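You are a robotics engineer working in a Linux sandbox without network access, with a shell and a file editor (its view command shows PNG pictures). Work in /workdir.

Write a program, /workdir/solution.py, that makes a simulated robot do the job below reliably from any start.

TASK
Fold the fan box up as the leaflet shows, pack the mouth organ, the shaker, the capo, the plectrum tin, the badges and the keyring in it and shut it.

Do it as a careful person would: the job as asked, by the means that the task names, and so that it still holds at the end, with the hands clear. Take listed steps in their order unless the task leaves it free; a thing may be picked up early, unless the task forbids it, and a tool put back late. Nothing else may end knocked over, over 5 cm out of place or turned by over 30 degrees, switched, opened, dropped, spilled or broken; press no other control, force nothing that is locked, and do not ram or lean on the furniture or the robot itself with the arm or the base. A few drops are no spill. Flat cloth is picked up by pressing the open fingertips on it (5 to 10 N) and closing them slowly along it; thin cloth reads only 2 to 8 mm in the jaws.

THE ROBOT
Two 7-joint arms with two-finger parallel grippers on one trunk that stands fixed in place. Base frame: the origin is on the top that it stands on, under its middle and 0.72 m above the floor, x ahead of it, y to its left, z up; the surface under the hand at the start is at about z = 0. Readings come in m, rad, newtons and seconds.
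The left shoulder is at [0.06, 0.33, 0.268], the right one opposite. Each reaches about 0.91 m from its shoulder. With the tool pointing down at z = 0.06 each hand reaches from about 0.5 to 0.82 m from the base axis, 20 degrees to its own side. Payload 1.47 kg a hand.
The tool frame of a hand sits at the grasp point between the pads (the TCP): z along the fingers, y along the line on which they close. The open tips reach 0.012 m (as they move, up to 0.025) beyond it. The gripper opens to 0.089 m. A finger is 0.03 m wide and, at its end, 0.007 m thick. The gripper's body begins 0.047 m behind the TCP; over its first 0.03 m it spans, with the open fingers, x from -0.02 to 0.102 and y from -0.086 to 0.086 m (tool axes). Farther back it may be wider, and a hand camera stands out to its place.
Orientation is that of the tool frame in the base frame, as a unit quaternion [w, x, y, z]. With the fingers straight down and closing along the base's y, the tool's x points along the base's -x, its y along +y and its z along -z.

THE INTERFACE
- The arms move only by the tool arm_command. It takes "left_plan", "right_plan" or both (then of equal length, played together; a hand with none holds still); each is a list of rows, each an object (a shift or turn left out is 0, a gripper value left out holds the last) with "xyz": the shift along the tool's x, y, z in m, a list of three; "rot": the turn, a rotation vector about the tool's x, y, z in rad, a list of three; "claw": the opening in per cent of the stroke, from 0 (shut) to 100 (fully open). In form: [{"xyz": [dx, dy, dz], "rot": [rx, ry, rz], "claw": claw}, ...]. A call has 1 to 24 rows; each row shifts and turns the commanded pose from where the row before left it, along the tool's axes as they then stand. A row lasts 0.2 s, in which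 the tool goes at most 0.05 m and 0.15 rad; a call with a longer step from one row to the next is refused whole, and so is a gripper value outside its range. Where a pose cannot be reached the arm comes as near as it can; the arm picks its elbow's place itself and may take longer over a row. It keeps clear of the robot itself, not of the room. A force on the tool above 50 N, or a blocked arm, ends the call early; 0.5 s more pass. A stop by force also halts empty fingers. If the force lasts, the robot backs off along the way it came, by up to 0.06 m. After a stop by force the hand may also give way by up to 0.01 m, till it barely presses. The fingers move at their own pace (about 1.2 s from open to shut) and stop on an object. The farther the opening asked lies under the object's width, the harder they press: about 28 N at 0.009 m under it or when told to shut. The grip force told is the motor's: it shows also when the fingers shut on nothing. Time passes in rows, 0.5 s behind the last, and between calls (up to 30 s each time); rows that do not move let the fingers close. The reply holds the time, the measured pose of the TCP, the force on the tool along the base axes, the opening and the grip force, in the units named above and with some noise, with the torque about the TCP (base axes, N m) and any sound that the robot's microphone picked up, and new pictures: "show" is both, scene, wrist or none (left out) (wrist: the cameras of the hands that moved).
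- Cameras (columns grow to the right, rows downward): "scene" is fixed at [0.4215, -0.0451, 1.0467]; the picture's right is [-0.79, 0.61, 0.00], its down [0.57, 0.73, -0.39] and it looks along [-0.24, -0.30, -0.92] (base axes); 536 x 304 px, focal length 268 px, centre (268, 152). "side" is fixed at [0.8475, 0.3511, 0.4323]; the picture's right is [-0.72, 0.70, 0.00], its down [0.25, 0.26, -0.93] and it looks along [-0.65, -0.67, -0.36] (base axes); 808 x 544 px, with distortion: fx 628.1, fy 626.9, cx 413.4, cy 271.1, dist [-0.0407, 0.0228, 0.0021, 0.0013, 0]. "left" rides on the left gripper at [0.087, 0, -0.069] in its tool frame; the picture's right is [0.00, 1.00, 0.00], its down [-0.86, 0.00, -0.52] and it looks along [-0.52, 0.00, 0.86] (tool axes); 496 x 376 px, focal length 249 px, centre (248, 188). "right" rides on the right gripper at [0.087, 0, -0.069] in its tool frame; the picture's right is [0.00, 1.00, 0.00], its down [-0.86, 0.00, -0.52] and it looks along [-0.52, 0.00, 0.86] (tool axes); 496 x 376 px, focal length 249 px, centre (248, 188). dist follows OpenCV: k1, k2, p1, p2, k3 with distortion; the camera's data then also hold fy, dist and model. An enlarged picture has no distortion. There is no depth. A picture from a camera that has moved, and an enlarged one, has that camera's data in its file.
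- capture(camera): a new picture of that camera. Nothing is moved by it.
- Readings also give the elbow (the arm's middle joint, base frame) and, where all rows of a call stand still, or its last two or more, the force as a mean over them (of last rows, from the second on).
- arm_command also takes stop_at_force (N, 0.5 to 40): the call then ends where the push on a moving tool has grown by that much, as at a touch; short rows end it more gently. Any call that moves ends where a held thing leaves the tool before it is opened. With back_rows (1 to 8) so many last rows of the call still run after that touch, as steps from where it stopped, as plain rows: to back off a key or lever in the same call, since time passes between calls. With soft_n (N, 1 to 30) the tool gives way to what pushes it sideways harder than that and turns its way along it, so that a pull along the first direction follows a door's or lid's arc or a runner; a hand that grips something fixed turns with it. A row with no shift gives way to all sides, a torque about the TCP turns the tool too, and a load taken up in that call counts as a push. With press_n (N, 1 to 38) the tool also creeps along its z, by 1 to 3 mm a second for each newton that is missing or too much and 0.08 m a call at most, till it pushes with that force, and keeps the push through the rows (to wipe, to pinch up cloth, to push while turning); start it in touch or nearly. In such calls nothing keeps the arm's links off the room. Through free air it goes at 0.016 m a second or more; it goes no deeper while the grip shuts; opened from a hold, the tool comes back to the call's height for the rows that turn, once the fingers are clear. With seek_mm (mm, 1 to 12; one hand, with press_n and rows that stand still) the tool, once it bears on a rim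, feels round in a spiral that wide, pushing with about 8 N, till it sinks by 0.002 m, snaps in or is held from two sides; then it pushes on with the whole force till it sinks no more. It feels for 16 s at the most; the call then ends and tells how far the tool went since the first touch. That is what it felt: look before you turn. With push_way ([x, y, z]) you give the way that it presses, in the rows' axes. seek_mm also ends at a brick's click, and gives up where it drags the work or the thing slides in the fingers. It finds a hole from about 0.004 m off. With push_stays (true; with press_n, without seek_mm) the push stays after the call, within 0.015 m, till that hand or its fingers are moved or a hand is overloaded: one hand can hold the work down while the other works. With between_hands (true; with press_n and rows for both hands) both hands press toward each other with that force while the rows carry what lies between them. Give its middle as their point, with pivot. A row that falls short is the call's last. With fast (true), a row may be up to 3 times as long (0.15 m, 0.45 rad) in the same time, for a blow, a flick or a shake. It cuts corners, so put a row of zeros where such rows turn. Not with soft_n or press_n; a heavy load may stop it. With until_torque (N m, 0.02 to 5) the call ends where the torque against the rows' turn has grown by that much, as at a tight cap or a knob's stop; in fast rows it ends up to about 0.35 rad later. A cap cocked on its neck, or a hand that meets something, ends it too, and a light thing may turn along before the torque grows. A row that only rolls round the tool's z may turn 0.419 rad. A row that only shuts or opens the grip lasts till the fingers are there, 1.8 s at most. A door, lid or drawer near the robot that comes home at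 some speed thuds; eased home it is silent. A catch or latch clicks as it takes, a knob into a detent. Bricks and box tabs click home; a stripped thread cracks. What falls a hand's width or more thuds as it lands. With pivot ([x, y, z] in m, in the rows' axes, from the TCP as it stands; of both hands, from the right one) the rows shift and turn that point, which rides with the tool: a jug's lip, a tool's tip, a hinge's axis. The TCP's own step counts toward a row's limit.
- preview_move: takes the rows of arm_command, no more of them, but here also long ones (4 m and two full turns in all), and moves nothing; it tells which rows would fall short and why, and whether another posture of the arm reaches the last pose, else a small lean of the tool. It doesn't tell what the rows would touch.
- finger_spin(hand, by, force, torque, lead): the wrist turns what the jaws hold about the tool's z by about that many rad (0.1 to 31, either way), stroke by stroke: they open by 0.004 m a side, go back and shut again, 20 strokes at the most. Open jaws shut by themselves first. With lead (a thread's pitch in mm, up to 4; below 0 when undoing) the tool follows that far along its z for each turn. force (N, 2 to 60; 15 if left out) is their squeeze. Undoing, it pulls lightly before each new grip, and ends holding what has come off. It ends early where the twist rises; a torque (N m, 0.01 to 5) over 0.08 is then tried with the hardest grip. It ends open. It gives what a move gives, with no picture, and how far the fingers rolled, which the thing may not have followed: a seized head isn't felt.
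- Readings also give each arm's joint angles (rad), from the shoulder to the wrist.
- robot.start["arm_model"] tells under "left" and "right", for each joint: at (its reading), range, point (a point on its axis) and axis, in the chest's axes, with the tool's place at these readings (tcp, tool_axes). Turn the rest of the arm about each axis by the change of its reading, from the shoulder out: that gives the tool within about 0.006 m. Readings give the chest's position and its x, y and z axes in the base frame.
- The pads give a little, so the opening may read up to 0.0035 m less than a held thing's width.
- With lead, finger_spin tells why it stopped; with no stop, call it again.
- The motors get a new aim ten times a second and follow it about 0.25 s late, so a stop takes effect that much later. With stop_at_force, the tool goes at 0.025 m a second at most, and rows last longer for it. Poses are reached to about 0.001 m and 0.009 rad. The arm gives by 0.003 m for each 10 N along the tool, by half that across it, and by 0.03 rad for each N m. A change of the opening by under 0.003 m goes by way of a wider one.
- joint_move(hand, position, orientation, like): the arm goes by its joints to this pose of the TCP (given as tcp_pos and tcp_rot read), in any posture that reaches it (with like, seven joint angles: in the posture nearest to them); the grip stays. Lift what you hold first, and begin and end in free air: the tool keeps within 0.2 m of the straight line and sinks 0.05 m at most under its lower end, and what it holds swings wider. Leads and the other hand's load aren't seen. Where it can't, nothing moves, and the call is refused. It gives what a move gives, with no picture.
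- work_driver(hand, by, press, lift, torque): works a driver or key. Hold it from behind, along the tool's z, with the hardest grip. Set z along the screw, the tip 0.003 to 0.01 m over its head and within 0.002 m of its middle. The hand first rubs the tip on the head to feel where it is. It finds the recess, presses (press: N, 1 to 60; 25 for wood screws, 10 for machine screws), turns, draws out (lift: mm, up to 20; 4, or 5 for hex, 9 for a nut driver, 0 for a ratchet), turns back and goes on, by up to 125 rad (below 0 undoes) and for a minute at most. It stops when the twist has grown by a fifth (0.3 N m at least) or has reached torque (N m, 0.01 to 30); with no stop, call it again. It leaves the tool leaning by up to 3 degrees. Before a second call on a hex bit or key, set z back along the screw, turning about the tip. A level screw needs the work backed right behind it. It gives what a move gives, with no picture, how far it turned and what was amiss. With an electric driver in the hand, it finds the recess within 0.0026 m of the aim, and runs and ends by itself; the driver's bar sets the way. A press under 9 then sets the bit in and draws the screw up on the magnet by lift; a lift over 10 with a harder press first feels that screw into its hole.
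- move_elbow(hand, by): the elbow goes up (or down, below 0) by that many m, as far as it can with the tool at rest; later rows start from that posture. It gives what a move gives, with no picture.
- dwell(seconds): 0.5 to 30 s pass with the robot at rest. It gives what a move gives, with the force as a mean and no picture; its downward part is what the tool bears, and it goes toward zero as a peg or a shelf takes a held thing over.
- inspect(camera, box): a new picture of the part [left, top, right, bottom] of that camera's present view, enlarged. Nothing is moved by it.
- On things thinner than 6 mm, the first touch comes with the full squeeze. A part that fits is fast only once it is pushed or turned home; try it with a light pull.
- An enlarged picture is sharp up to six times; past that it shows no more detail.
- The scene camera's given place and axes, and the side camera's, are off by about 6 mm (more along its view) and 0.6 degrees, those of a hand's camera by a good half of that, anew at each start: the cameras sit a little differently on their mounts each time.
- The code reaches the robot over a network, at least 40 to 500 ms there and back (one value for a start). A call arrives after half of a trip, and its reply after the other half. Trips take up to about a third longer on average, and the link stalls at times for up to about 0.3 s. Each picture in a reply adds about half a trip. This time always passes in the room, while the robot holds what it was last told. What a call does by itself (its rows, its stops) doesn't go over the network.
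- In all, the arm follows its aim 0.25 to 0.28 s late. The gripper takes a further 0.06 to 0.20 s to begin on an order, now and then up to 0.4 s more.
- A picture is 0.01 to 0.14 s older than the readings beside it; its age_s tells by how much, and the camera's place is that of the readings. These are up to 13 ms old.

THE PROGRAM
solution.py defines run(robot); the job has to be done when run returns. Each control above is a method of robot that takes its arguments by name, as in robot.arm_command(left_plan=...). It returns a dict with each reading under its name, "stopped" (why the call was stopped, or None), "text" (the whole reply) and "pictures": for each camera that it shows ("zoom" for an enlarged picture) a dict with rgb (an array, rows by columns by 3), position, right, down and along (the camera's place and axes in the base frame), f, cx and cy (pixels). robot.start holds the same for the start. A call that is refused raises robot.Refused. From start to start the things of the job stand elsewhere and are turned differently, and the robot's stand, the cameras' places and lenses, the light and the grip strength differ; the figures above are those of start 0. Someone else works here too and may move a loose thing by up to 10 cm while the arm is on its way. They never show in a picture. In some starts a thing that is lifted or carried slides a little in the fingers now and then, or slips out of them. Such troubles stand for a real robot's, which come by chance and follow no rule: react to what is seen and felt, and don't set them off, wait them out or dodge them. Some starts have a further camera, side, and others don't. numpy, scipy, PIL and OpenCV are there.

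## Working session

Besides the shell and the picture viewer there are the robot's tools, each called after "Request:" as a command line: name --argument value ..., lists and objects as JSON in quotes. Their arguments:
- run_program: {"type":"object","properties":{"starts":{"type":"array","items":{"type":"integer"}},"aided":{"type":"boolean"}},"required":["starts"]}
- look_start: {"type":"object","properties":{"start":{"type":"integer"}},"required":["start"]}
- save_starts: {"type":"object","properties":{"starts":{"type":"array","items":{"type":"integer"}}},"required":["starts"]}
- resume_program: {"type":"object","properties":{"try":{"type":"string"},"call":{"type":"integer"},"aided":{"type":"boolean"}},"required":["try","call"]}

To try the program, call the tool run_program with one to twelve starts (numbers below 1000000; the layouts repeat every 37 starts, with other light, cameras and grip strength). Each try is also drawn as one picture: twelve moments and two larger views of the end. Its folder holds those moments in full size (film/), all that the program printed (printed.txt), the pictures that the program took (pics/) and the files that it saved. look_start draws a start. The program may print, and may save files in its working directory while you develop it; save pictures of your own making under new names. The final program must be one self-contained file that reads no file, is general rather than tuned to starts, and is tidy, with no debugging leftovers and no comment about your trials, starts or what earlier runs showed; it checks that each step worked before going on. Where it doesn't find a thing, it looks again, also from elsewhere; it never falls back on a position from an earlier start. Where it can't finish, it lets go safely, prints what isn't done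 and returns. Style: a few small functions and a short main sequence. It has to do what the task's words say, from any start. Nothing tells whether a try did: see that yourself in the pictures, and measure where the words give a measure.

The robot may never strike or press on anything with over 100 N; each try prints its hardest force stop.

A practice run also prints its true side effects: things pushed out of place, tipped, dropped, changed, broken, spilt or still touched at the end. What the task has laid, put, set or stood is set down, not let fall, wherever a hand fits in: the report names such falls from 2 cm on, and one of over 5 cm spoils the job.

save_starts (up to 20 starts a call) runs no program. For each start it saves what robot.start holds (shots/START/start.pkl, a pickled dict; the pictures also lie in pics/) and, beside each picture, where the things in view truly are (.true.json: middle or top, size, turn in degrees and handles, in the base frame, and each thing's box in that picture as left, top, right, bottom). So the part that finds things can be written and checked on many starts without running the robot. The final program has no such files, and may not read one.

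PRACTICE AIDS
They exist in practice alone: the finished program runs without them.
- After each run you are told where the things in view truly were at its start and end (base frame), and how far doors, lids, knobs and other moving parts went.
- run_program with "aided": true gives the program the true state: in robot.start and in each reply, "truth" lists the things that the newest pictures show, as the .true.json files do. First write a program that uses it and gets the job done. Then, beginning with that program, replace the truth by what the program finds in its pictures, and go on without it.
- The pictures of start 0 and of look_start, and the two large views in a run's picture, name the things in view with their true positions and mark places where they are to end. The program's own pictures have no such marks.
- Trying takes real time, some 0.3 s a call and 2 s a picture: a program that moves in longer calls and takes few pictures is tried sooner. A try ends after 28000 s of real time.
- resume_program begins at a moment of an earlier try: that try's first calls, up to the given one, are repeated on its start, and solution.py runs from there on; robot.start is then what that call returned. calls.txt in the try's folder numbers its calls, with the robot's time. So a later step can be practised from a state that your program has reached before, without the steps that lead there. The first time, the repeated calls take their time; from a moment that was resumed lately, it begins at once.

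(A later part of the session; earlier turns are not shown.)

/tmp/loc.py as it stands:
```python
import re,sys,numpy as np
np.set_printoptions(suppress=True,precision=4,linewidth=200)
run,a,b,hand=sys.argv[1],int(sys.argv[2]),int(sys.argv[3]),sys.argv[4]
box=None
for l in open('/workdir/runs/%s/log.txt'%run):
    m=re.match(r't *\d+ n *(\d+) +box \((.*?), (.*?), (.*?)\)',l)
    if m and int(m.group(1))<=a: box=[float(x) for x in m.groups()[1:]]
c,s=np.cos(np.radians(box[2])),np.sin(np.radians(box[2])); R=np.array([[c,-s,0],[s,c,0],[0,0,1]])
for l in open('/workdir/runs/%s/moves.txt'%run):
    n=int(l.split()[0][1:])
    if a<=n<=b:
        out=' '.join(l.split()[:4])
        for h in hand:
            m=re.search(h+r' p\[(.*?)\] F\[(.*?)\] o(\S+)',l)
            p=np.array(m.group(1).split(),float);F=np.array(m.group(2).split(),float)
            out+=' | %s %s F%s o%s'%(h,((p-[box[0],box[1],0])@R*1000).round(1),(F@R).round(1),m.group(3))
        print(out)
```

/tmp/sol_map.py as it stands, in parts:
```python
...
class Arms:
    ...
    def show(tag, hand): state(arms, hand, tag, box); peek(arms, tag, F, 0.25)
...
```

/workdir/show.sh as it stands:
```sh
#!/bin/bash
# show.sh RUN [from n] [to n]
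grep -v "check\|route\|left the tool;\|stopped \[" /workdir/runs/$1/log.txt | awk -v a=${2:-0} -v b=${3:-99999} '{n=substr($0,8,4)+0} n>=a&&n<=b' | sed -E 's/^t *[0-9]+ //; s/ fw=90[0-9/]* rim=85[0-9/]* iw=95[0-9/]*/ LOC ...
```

```bash
cd /workdir && f() { ./show.sh $1 $2 $3 | grep -v "item .* 0\.[0-3]" | sed -E 's/ LOCK//; s/ (rbe|lbe|rw|lw|flap)=[0-9/]*//g' | cut -c1-130; }; f 063_start1 755 800; python3 /tmp/loc.py 063_start1 770 795 r; echo; f 063_start2 750 785;  python3 /tmp/loc.py 063_start2 750 762 lr
```

```text
n755 take keyring l 27 room 0.038
n770 box (0.319, -0.007, -4.7) a0.80 err [-0.1 1. ] 0.3 bw=29 lid=14
n770 STAGE ['mouth organ', 'shaker', 'capo', 'plectrum tin', 'badges', 'keyring']
n770 take mouth organ r 36 room 0.041
n777 TROUBLE the r hand was stopped row 1 the force on the tool changed by as much
n779 STAGE ['lid']
n779 station ['lid'] 0.021 (0.360, 0.040, -4.7)
n793 box (0.359, 0.037, -4.7) a0.95 err [ 0.7 -1.4] -0.7 bw=29 lid=13/12
n771 t1411 joint l | r [  48.5 -470.7  360.1] F[0.8 1.1 0.5] o0.0887
n772 t1415 joint r | r [-54.   42.9 256. ] F[ 0.3 -0.6 -0.2] o0.0887
n773 t1417 arm_c ['r4'] | r [-53.4  43.5 150.3] F[-0.1 -0.7  0.6] o0.0887
n775 t1419 arm_c ['r1'] | r [-53.9  43.  150.4] F[-0.3 -0.2 -0.3] o0.0474
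n776 t1420 arm_c ['r3'] | r [-54.2  33.9  61.7] F[-0.7 -0.2  0.9] o0.0474
n777 t1422 arm_c ['r1'] | r [-53.6  34.4  35.1] F[ 0.1 -0.6  0.2] o0.0474
n778 t1424 arm_c ['r6'] | r [-55.1  33.2 256.7] F[0.5 0.2 0.6] o0.0474
n779 t1427 joint r | r [  48.  -470.7  360.6] F[0.1 0.2 0. ] o0.0474
n780 t1431 joint l | r [  48.4 -470.3  360.4] F[0.1 0.5 0.5] o0.0474
n781 t1432 arm_c ['l1'] | r [  48.4 -470.2  360.4] F[ 0.1 -0.  -0.1] o0.0474
n783 t1433 arm_c ['l2'] | r [  48.4 -470.3  360.4] F[-0.5  0.5 -0.1] o0.0474
n784 t1440 arm_c ['l6'] | r [  48.4 -470.3  360.4] F[-0.3 -0.3 -0.2] o0.0474
n786 t1442 arm_c ['l1'] | r [  48.4 -470.3  360.4] F[0.1 0.2 0.1] o0.0474
n787 t1445 arm_c ['l12'] | r [  48.4 -470.3  360.4] F[-0.3  0.1  1. ] o0.0474
n788 t1446 arm_c ['l1'] | r [  48.4 -470.3  360.4] F[0.1 0.  0.2] o0.0474
n789 t1448 arm_c ['l6'] | r [  48.4 -470.3  360.4] F[ 0.4 -1.   0.5] o0.0474
n790 t1451 joint l | r [  48.4 -470.3  360.4] F[0.8 0.5 0.2] o0.0474
n791 t1454 joint r | r [ 54.6  -1.4 354.2] F[-0.2 -0.2  0.1] o0.0474
n794 t1458 joint r | r [ 104.4 -206.6  252. ] F[ 0.6 -0.7 -0.1] o0.0474
n795 t1459 arm_c ['r1'] | r [ 104.4 -206.5  251.8] F[-0.1  0.  -0.2] o0.0000

n761 box (0.379, -0.002, 21.1) a0.82 err [-0.4 1.9] 0.1 bw=25 lid=16
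n761 take keyring l 36 room 0.093
n768 TROUBLE the l hand was stopped row 1 the force on the tool changed by as much
n770 STAGE ['mouth organ', 'shaker', 'capo', 'plectrum tin', 'badges', 'keyring']
n770 take mouth organ l 36 room 0.049
n777 TROUBLE the l hand was stopped row 1 the force on the tool changed by as much
n779 STAGE ['lid']
n750 t1484 arm_c ['l1'] | l [-172.7 -203.2  246.7] F[0.1 0.1 0.1] o0.0884 | r [-219.6 -424.   360.2] F[0.  0.1 0. ] o0.0888
n751 t1485 arm_c ['l4'] | l [-208.4 -191.9  149.3] F[-0.8 -0.4  0.4] o0.0884 | r [-219.6 -424.   360.2] F[ 0.6 -0.4  0. ] o0.0888
n753 t1487 arm_c ['l1'] | l [-208.  -191.9  149.3] F[-0.1  0.1  0. ] o0.0566 | r [-219.6 -424.   360.2] F[0.  0.  0.1] o0.0888
n754 t1488 arm_c ['l3'] | l [-240.8 -179.7   70. ] F[-0.5 -0.  -0.4] o0.0566 | r [-219.6 -424.   360.2] F[-0.4  0.7 -0.2] o0.0888
n755 t1490 arm_c ['l2'] | l [-252.  -173.9   39. ] F[-0.9  0.9 -0.6] o0.0566 | r [-219.6 -424.   360.2] F[0.5 0.4 0.7] o0.0888
n756 t1492 arm_c ['l1'] | l [-251.7 -174.1   39.4] F[0.1 0.1 0.2] o0.0372 | r [-219.6 -424.   360.2] F[-0.   0.1 -0.2] o0.0888
n757 t1496 arm_c ['l14'] | l [-55.  -81.1  81.4] F[-5.2  1.4 35.3] o0.0379 | r [-219.5 -423.8  360.5] F[-0.4 -0.4 -0.1] o0.0888
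n758 t1497 arm_c ['l1'] | l [-54.2 -80.5  81.9] F[-0.5 -0.4  4. ] o0.0379 | r [-219.4 -424.   360.3] F[-0.3  0.   0.4] o0.0888
n759 t1498 arm_c ['l1'] | l [-53.9 -80.3  81.4] F[0.1 0.1 0.7] o0.0464 | r [-219.4 -424.   360.3] F[ 0.1 -0.  -0.1] o0.0888
n760 t1500 arm_c ['l5'] | l [ -54.3 -145.9  245.3] F[ 0.1  0.2 -0.3] o0.0464 | r [-219.4 -424.   360.2] F[ 0.   0.3 -1.1] o0.0888
n762 t1506 joint l | l [-53.  -36.4 246.6] F[ 0.7 -0.2  0. ] o0.0464 | r [-219.3 -423.9  360.2] F[ 1.  -0.4 -0.1] o0.0888
```

```bash
cd /workdir && cat > pk.sh <<'EOF'
#!/bin/bash
# pk.sh RUN a b : packing log, item scores under .4 left out
./show.sh $1 $2 $3 | grep -vE "item [a-z ]+ -?0\.[0-3]" | sed -E 's/ LOCK//; s/ (rbe|lbe|rw|lw|flap)=[0-9/]*//g; s/ item / /; s/, /,/g' | cut -c1-110
EOF
chmod +x pk.sh; ./pk.sh 063_start1 755 780;  python3 /tmp/loc.py 063_start1 762 768 l; echo; ./pk.sh 063_start3 755 830; python3 /tmp/loc.py 063_start3 764 767 r; python3 /tmp/loc.py 063_start3 817 820 l; echo; ./pk.sh 063_start7 765 850
```

```text
n755 keyring 0.88 (0.216,-0.292,27.0) [0.216,-0.292,0.018] -153.0
n755 take keyring l 27 room 0.038
n761 keyring 0.89 (0.218,-0.292,27.0) [0.216,-0.292,0.018] -153.0
n770 box (0.319,-0.007,-4.7) a0.80 err [-0.1 1. ] 0.3 bw=29 lid=14
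n770 mouth organ 0.61 (0.268,0.040,84.0) [0.267,0.026,0.014] -95.0
n770 shaker 0.69 (0.314,-0.037,84.0) [0.315,-0.045,0.013] -94.0
n770 capo 0.78 (0.321,0.034,87.0) [0.321,0.034,0.012] 85.0
n770 plectrum tin 0.54 (0.368,-0.054,84.0) [0.367,-0.056,0.011] 85.0
n770 badges 0.89 (0.372,0.023,0.0) [0.372,0.024,0.012] 18.0
n770 keyring 0.69 (0.262,-0.043,84.0) [0.261,-0.044,0.024] -95.0
n770 STAGE ['mouth organ','shaker','capo','plectrum tin','badges','keyring']
n770 take mouth organ r 36 room 0.041
n774 mouth organ 0.65 (0.268,0.031,84.0) [0.267,0.026,0.014] -95.0
n777 TROUBLE the r hand was stopped row 1 the force on the tool changed by as much
n779 STAGE ['lid']
n779 station ['lid'] 0.021 (0.360,0.040,-4.7)
n762 t1390 arm_c ['l1'] | l [ -33.6 -260.7  150.4] F[-0.1  0.   0. ] o0.0562
n763 t1391 arm_c ['l3'] | l [ -59.7 -277.9   70.1] F[ 1.  -1.1  0.3] o0.0562
n764 t1393 arm_c ['l2'] | l [ -72.  -283.6   39.3] F[-0.3 -0.4  0. ] o0.0562
n765 t1396 arm_c ['l1'] | l [ -71.1 -284.1   39.6] F[0.1 0.1 0.3] o0.0376
n766 t1401 arm_c ['l24'] | l [-53.5 -79.4  81.3] F[-6.   3.8 39.6] o0.0376
n767 t1402 arm_c ['l1'] | l [-53.8 -79.   81.7] F[-1.4  1.7  3.7] o0.0376
n768 t1404 arm_c ['l1'] | l [-54.6 -79.4  81.7] F[ 0.1 -0.  -0. ] o0.0456

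n755 mouth organ 0.85 (0.343,-0.306,75.0) [0.344,-0.306,0.019] 74.0
n755 shaker 0.82 (0.193,-0.256,75.0) [0.192,-0.257,0.018] 75.0
n755 capo 0.49 (0.267,-0.282,72.0) [0.268,-0.282,0.017] 70.0
n755 plectrum tin 0.88 (0.376,-0.201,69.0) [0.378,-0.201,0.016] 69.0
n755 badges 0.74 (0.225,-0.151,0.0) [0.226,-0.152,0.017] 72.0
n755 keyring 0.93 (0.301,-0.175,78.0) [0.302,-0.177,0.018] 76.0
n755 take mouth organ r 36 room 0.043
n760 mouth organ 0.86 (0.343,-0.306,75.0) [0.344,-0.306,0.019] 74.0
n771 mouth organ 0.82 (0.333,-0.244,87.0) [0.334,-0.245,0.019] 86.0
n771 capo 0.60 (0.267,-0.282,72.0) [0.268,-0.282,0.017] 70.0
n771 take mouth organ l 36 room 0.055
n777 mouth organ 0.81 (0.331,-0.246,87.0) [0.334,-0.245,0.019] 86.0
n786 box (0.338,-0.013,-0.4) a0.86 err [-1.7 -0.2] -0.4 bw=23/31 lid=22/11
n786 mouth organ 0.89 (0.282,0.013,90.0) [0.284,0.015,0.014] 90.0
n786 STAGE ['shaker']
n789 shaker 0.83 (0.192,-0.256,75.0) [0.192,-0.257,0.018] 75.0
n789 capo 0.52 (0.267,-0.280,72.0) [0.268,-0.282,0.017] 70.0
n789 plectrum tin 0.88 (0.376,-0.201,69.0) [0.378,-0.201,0.016] 70.0
n789 badges 0.74 (0.225,-0.151,0.0) [0.226,-0.152,0.017] 72.0
n789 keyring 0.95 (0.297,-0.174,75.0) [0.297,-0.175,0.018] 73.0
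n789 take shaker l 171 room 0.035
n795 shaker 0.80 (0.192,-0.255,75.0) [0.192,-0.257,0.018] 75.0
n805 box (0.343,-0.009,-2.4) a0.53 err [ -3.4 -30.4] -0.4 bw=23 lid=22
n805 mouth organ 0.66 (0.289,0.029,90.0) [0.292,0.049,0.014] 87.0
n808 shaker 0.45 (0.301,-0.369,0.0) [0.339,0.01,0.013] 88.0
n808 capo 0.54 (0.268,-0.282,69.0) [0.268,-0.282,0.017] 70.0
n808 plectrum tin 0.88 (0.376,-0.201,69.0) [0.378,-0.201,0.016] 70.0
n808 badges 0.74 (0.225,-0.151,0.0) [0.226,-0.152,0.017] 72.0
n808 keyring 0.94 (0.297,-0.174,75.0) [0.297,-0.175,0.018] 73.0
n811 shaker 0.92 (0.339,0.011,87.0) [0.339,0.01,0.013] 88.0
n811 take shaker l 36 room 0.075
n817 shaker 0.77 (0.337,0.008,87.0) [0.339,0.01,0.013] 88.0
n820 TROUBLE the l hand was stopped row 1 the force on the tool changed by as much
n822 take shaker l 36 room 0.075
n826 shaker 0.81 (0.336,0.008,87.0) [0.339,0.01,0.013] 88.0
n829 TROUBLE the l hand was stopped row 1 the force on the tool changed by as much
n764 t1607 arm_c ['r1'] | r [   6.3 -292.1   37.3] F[0.1 0.  0.5] o0.0300
n765 t1609 arm_c ['r23'] | r [  25.7 -176.8   96.1] F[ 0.4  1.2 -0.5] o0.0001
n766 t1611 arm_c ['r1'] | r [  25.4 -178.3   95.7] F[-0.1 -0.3  0.2] o0.0359
n767 t1613 arm_c ['r4'] | r [  25.2 -177.3  254.8] F[ 0.  -0.1 -0.2] o0.0359
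n818 t1744 arm_c ['l1'] | l [ -6.2  20.7 149.9] F[ 0.  -0.2  0.1] o0.0524
n819 t1745 arm_c ['l3'] | l [-6.8 18.3 61.9] F[-0.   0.7  0.7] o0.0524
n820 t1747 arm_c ['l1'] | l [-7.1 18.  47.4] F[-0.9  0.8  2.1] o0.0529

n767 box (0.357,0.120,-86.8) a0.81 err [-0.3 -1.2] -2.8 bw=26 lid=17
n767 shaker 0.83 (0.326,0.113,168.0) [0.326,0.113,0.013] 166.0
n767 STAGE ['capo']
n769 capo 0.84 (0.338,-0.197,69.0) [0.338,-0.197,0.017] 69.0
n769 plectrum tin 0.87 (0.449,-0.119,69.0) [0.45,-0.118,0.016] 68.0
n769 badges 0.70 (0.297,-0.066,0.0) [0.298,-0.067,0.017] 71.0
n769 keyring 0.96 (0.374,-0.092,75.0) [0.374,-0.092,0.018] 75.0
n769 take capo r 3 room 0.058
n774 capo 0.77 (0.339,-0.195,69.0) [0.338,-0.197,0.017] 69.0
n783 box (0.359,0.121,-84.8) a0.70 err [ 1. -0.9] -0.8 bw=26/12 lid=17
n783 shaker 0.88 (0.326,0.112,165.0) [0.326,0.113,0.013] 166.0
n786 plectrum tin 0.87 (0.449,-0.119,69.0) [0.45,-0.118,0.016] 68.0
n786 badges 0.70 (0.297,-0.066,0.0) [0.298,-0.067,0.017] 71.0
n786 keyring 0.96 (0.374,-0.092,75.0) [0.374,-0.092,0.018] 75.0
n789 mouth organ 0.88 (0.399,0.142,165.0) [0.399,0.142,0.015] -15.0
n792 capo 0.48 (0.404,0.100,165.0) [0.405,0.1,0.019] 166.0
n798 capo 0.46 (0.536,-0.348,0.0) [0.405,0.1,0.019] 166.0
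n803 capo 0.45 (0.405,0.096,165.0) [0.405,0.1,0.019] 166.0
n805 capo 0.53 (0.597,0.019,0.0) [0.405,0.1,0.019] 166.0
n805 station ['capo','plectrum tin','badges'] 0.034 (0.380,0.120,-54.8)
n822 box (0.380,0.119,-54.9) a0.85 err [ 0.9 -0.9] 0.1 bw=13 lid=16/10
n822 take capo l 0 room 0.042
n826 TROUBLE the capo has been moved
n848 TROUBLE the capo is not to be seen
```

```bash
cd /workdir && awk '{n=substr($0,8,4)+0} n>=735&&n<=783' runs/063_start7/log.txt | grep -vE "item [a-z ]+ -?0\.[0-3]|route|check" | sed -E 's/fw=90.*lfe=90[/0-9]*//' | cut -c1-250; python3 /tmp/loc.py 063_start7 776 783 r; python3 /tmp/loc.py 063_start3 797 804 l; ls runs/063_start7/pics | awk -F_ '$1>800 && $1<850' | grep png | tr '\n' ' '
```

```text
t1455 n735     item mouth organ 0.84 (0.3936, 0.1205, 171.0) [0.394, 0.12, 0.014] -10.0
t1455 n735   take mouth organ right 3 room 0.057
t1467 n741     item mouth organ 0.83 (0.3936, 0.1190, 168.0) [0.394, 0.12, 0.014] -10.0
t1479 n747       stopped ['right_plan'] stopped in row 1 (right hand): the force on the tool changed by as much as was asked; the commanded pose now lies on the row's line, as far along as the tool go
t1482 n750   box (0.3622, 0.1024, -103.8) agree 0.17 err [  4.2 -19.6] -19.8  lbe=90/87 lw=100/100
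t1482 n750     item mouth organ 0.85 (0.3980, 0.1416, 165.0) [0.399, 0.142, 0.015] -15.0
t1482 n750 STAGE ['shaker'] real 1921
t1488 n753     item shaker 0.84 (0.2630, -0.1700, 75.0) [0.263, -0.171, 0.018] 74.0
t1488 n753     item capo 0.82 (0.3380, -0.1970, 69.0) [0.338, -0.197, 0.017] 69.0
t1488 n753     item plectrum tin 0.87 (0.4490, -0.1190, 69.0) [0.45, -0.118, 0.016] 68.0
t1488 n753     item badges 0.69 (0.2975, -0.0665, 0.0) [0.298, -0.067, 0.017] 71.0
t1488 n753     item keyring 0.96 (0.3740, -0.0920, 75.0) [0.374, -0.092, 0.018] 75.0
t1488 n753   take shaker left 39 room 0.043
t1503 n758     item shaker 0.77 (0.2615, -0.1715, 75.0) [0.263, -0.171, 0.018] 74.0
t1517 n764       stopped ['left_plan'] stopped in row 1 (left hand): the force on the tool changed by as much as was asked; the commanded pose now lies on the row's line, as far along as the tool got
t1520 n767   box (0.3577, 0.1208, -86.8) agree 0.81 err [-0.3 -1.2] -2.8  lbe=90 lw=100
t1520 n767     item shaker 0.83 (0.3266, 0.1133, 168.0) [0.326, 0.113, 0.013] 166.0
t1520 n767 STAGE ['capo'] real 1960
t1524 n769     item capo 0.84 (0.3380, -0.1970, 69.0) [0.338, -0.197, 0.017] 69.0
t1524 n769     item plectrum tin 0.87 (0.4490, -0.1190, 69.0) [0.45, -0.118, 0.016] 68.0
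t1524 n769     item badges 0.70 (0.2975, -0.0665, 0.0) [0.298, -0.067, 0.017] 71.0
t1524 n769     item keyring 0.96 (0.3740, -0.0920, 75.0) [0.374, -0.092, 0.018] 75.0
t1524 n769   take capo right 3 room 0.058
t1540 n774     item capo 0.77 (0.3395, -0.1955, 69.0) [0.338, -0.197, 0.017] 69.0
t1553 n780       stopped ['right_plan'] stopped in row 1 (right hand): the force on the tool changed by as much as was asked; the commanded pose now lies on the row's line, as far along as the tool go
t1556 n783   box (0.3590, 0.1211, -84.8) agree 0.70 err [ 1.  -0.9] -0.8  lbe=90/87 lw=100
t1556 n783     item shaker 0.88 (0.3264, 0.1122, 165.0) [0.326, 0.113, 0.013] 166.0
n776 t1543 arm_c ['r3'] | r [315.1 -36.8  65.8] F[-0.1  0.  -0.2] o0.0496
n777 t1545 arm_c ['r1'] | r [314.8 -36.9  35.8] F[-0.8 -0.8  0.2] o0.0496
n778 t1546 arm_c ['r1'] | r [314.7 -36.7  36. ] F[-0.3  0.1 -0. ] o0.0319
n779 t1552 arm_c ['r24'] | r [-2.9 42.6 57.2] F[ 1.  -0.4  0. ] o0.0319
n780 t1553 arm_c ['r1'] | r [-2.4 42.8 54.5] F[-0.2  1.2  0. ] o0.0319
n781 t1554 arm_c ['r1'] | r [-2.5 42.8 54.5] F[-0.3  0.1 -0.1] o0.0400
n782 t1556 arm_c ['r5'] | r [ -2.3  42.5 251.6] F[-0.7  0.8 -1.1] o0.0400
n797 t1687 arm_c ['l3'] | l [-134.8 -206.5   71.1] F[-0.4 -0.1  0.4] o0.0520
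n798 t1689 arm_c ['l2'] | l [-138.4 -216.2   40.2] F[ 0.1 -0.2 -0.2] o0.0520
n799 t1691 arm_c ['l1'] | l [-138.3 -216.    40.3] F[-0.   0.1  0. ] o0.0340
n800 t1696 arm_c ['l24'] | l [ -52.  -133.    94.9] F[-0.2 -0.4 -0.5] o0.0340
n801 t1699 arm_c ['l10'] | l [ -2.3 -81.2  72. ] F[-3.2 -4.1 18.7] o0.0340
n802 t1701 arm_c ['l1'] | l [ -2.4 -79.6  71.6] F[-0.   0.2 -0.5] o0.0340
n803 t1702 arm_c ['l1'] | l [ -2.6 -78.2  72.9] F[-0.1 -0.2  0. ] o0.0420
n804 t1704 arm_c ['l5'] | l [  -2.4 -153.7  256.1] F[ 0.3 -0.2 -0.1] o0.0420
802_right.png 811_right.png 814_right.png 819_left.png 828_left.png 830_right.png 836_right.png 845_right.png 848_right.png 
```

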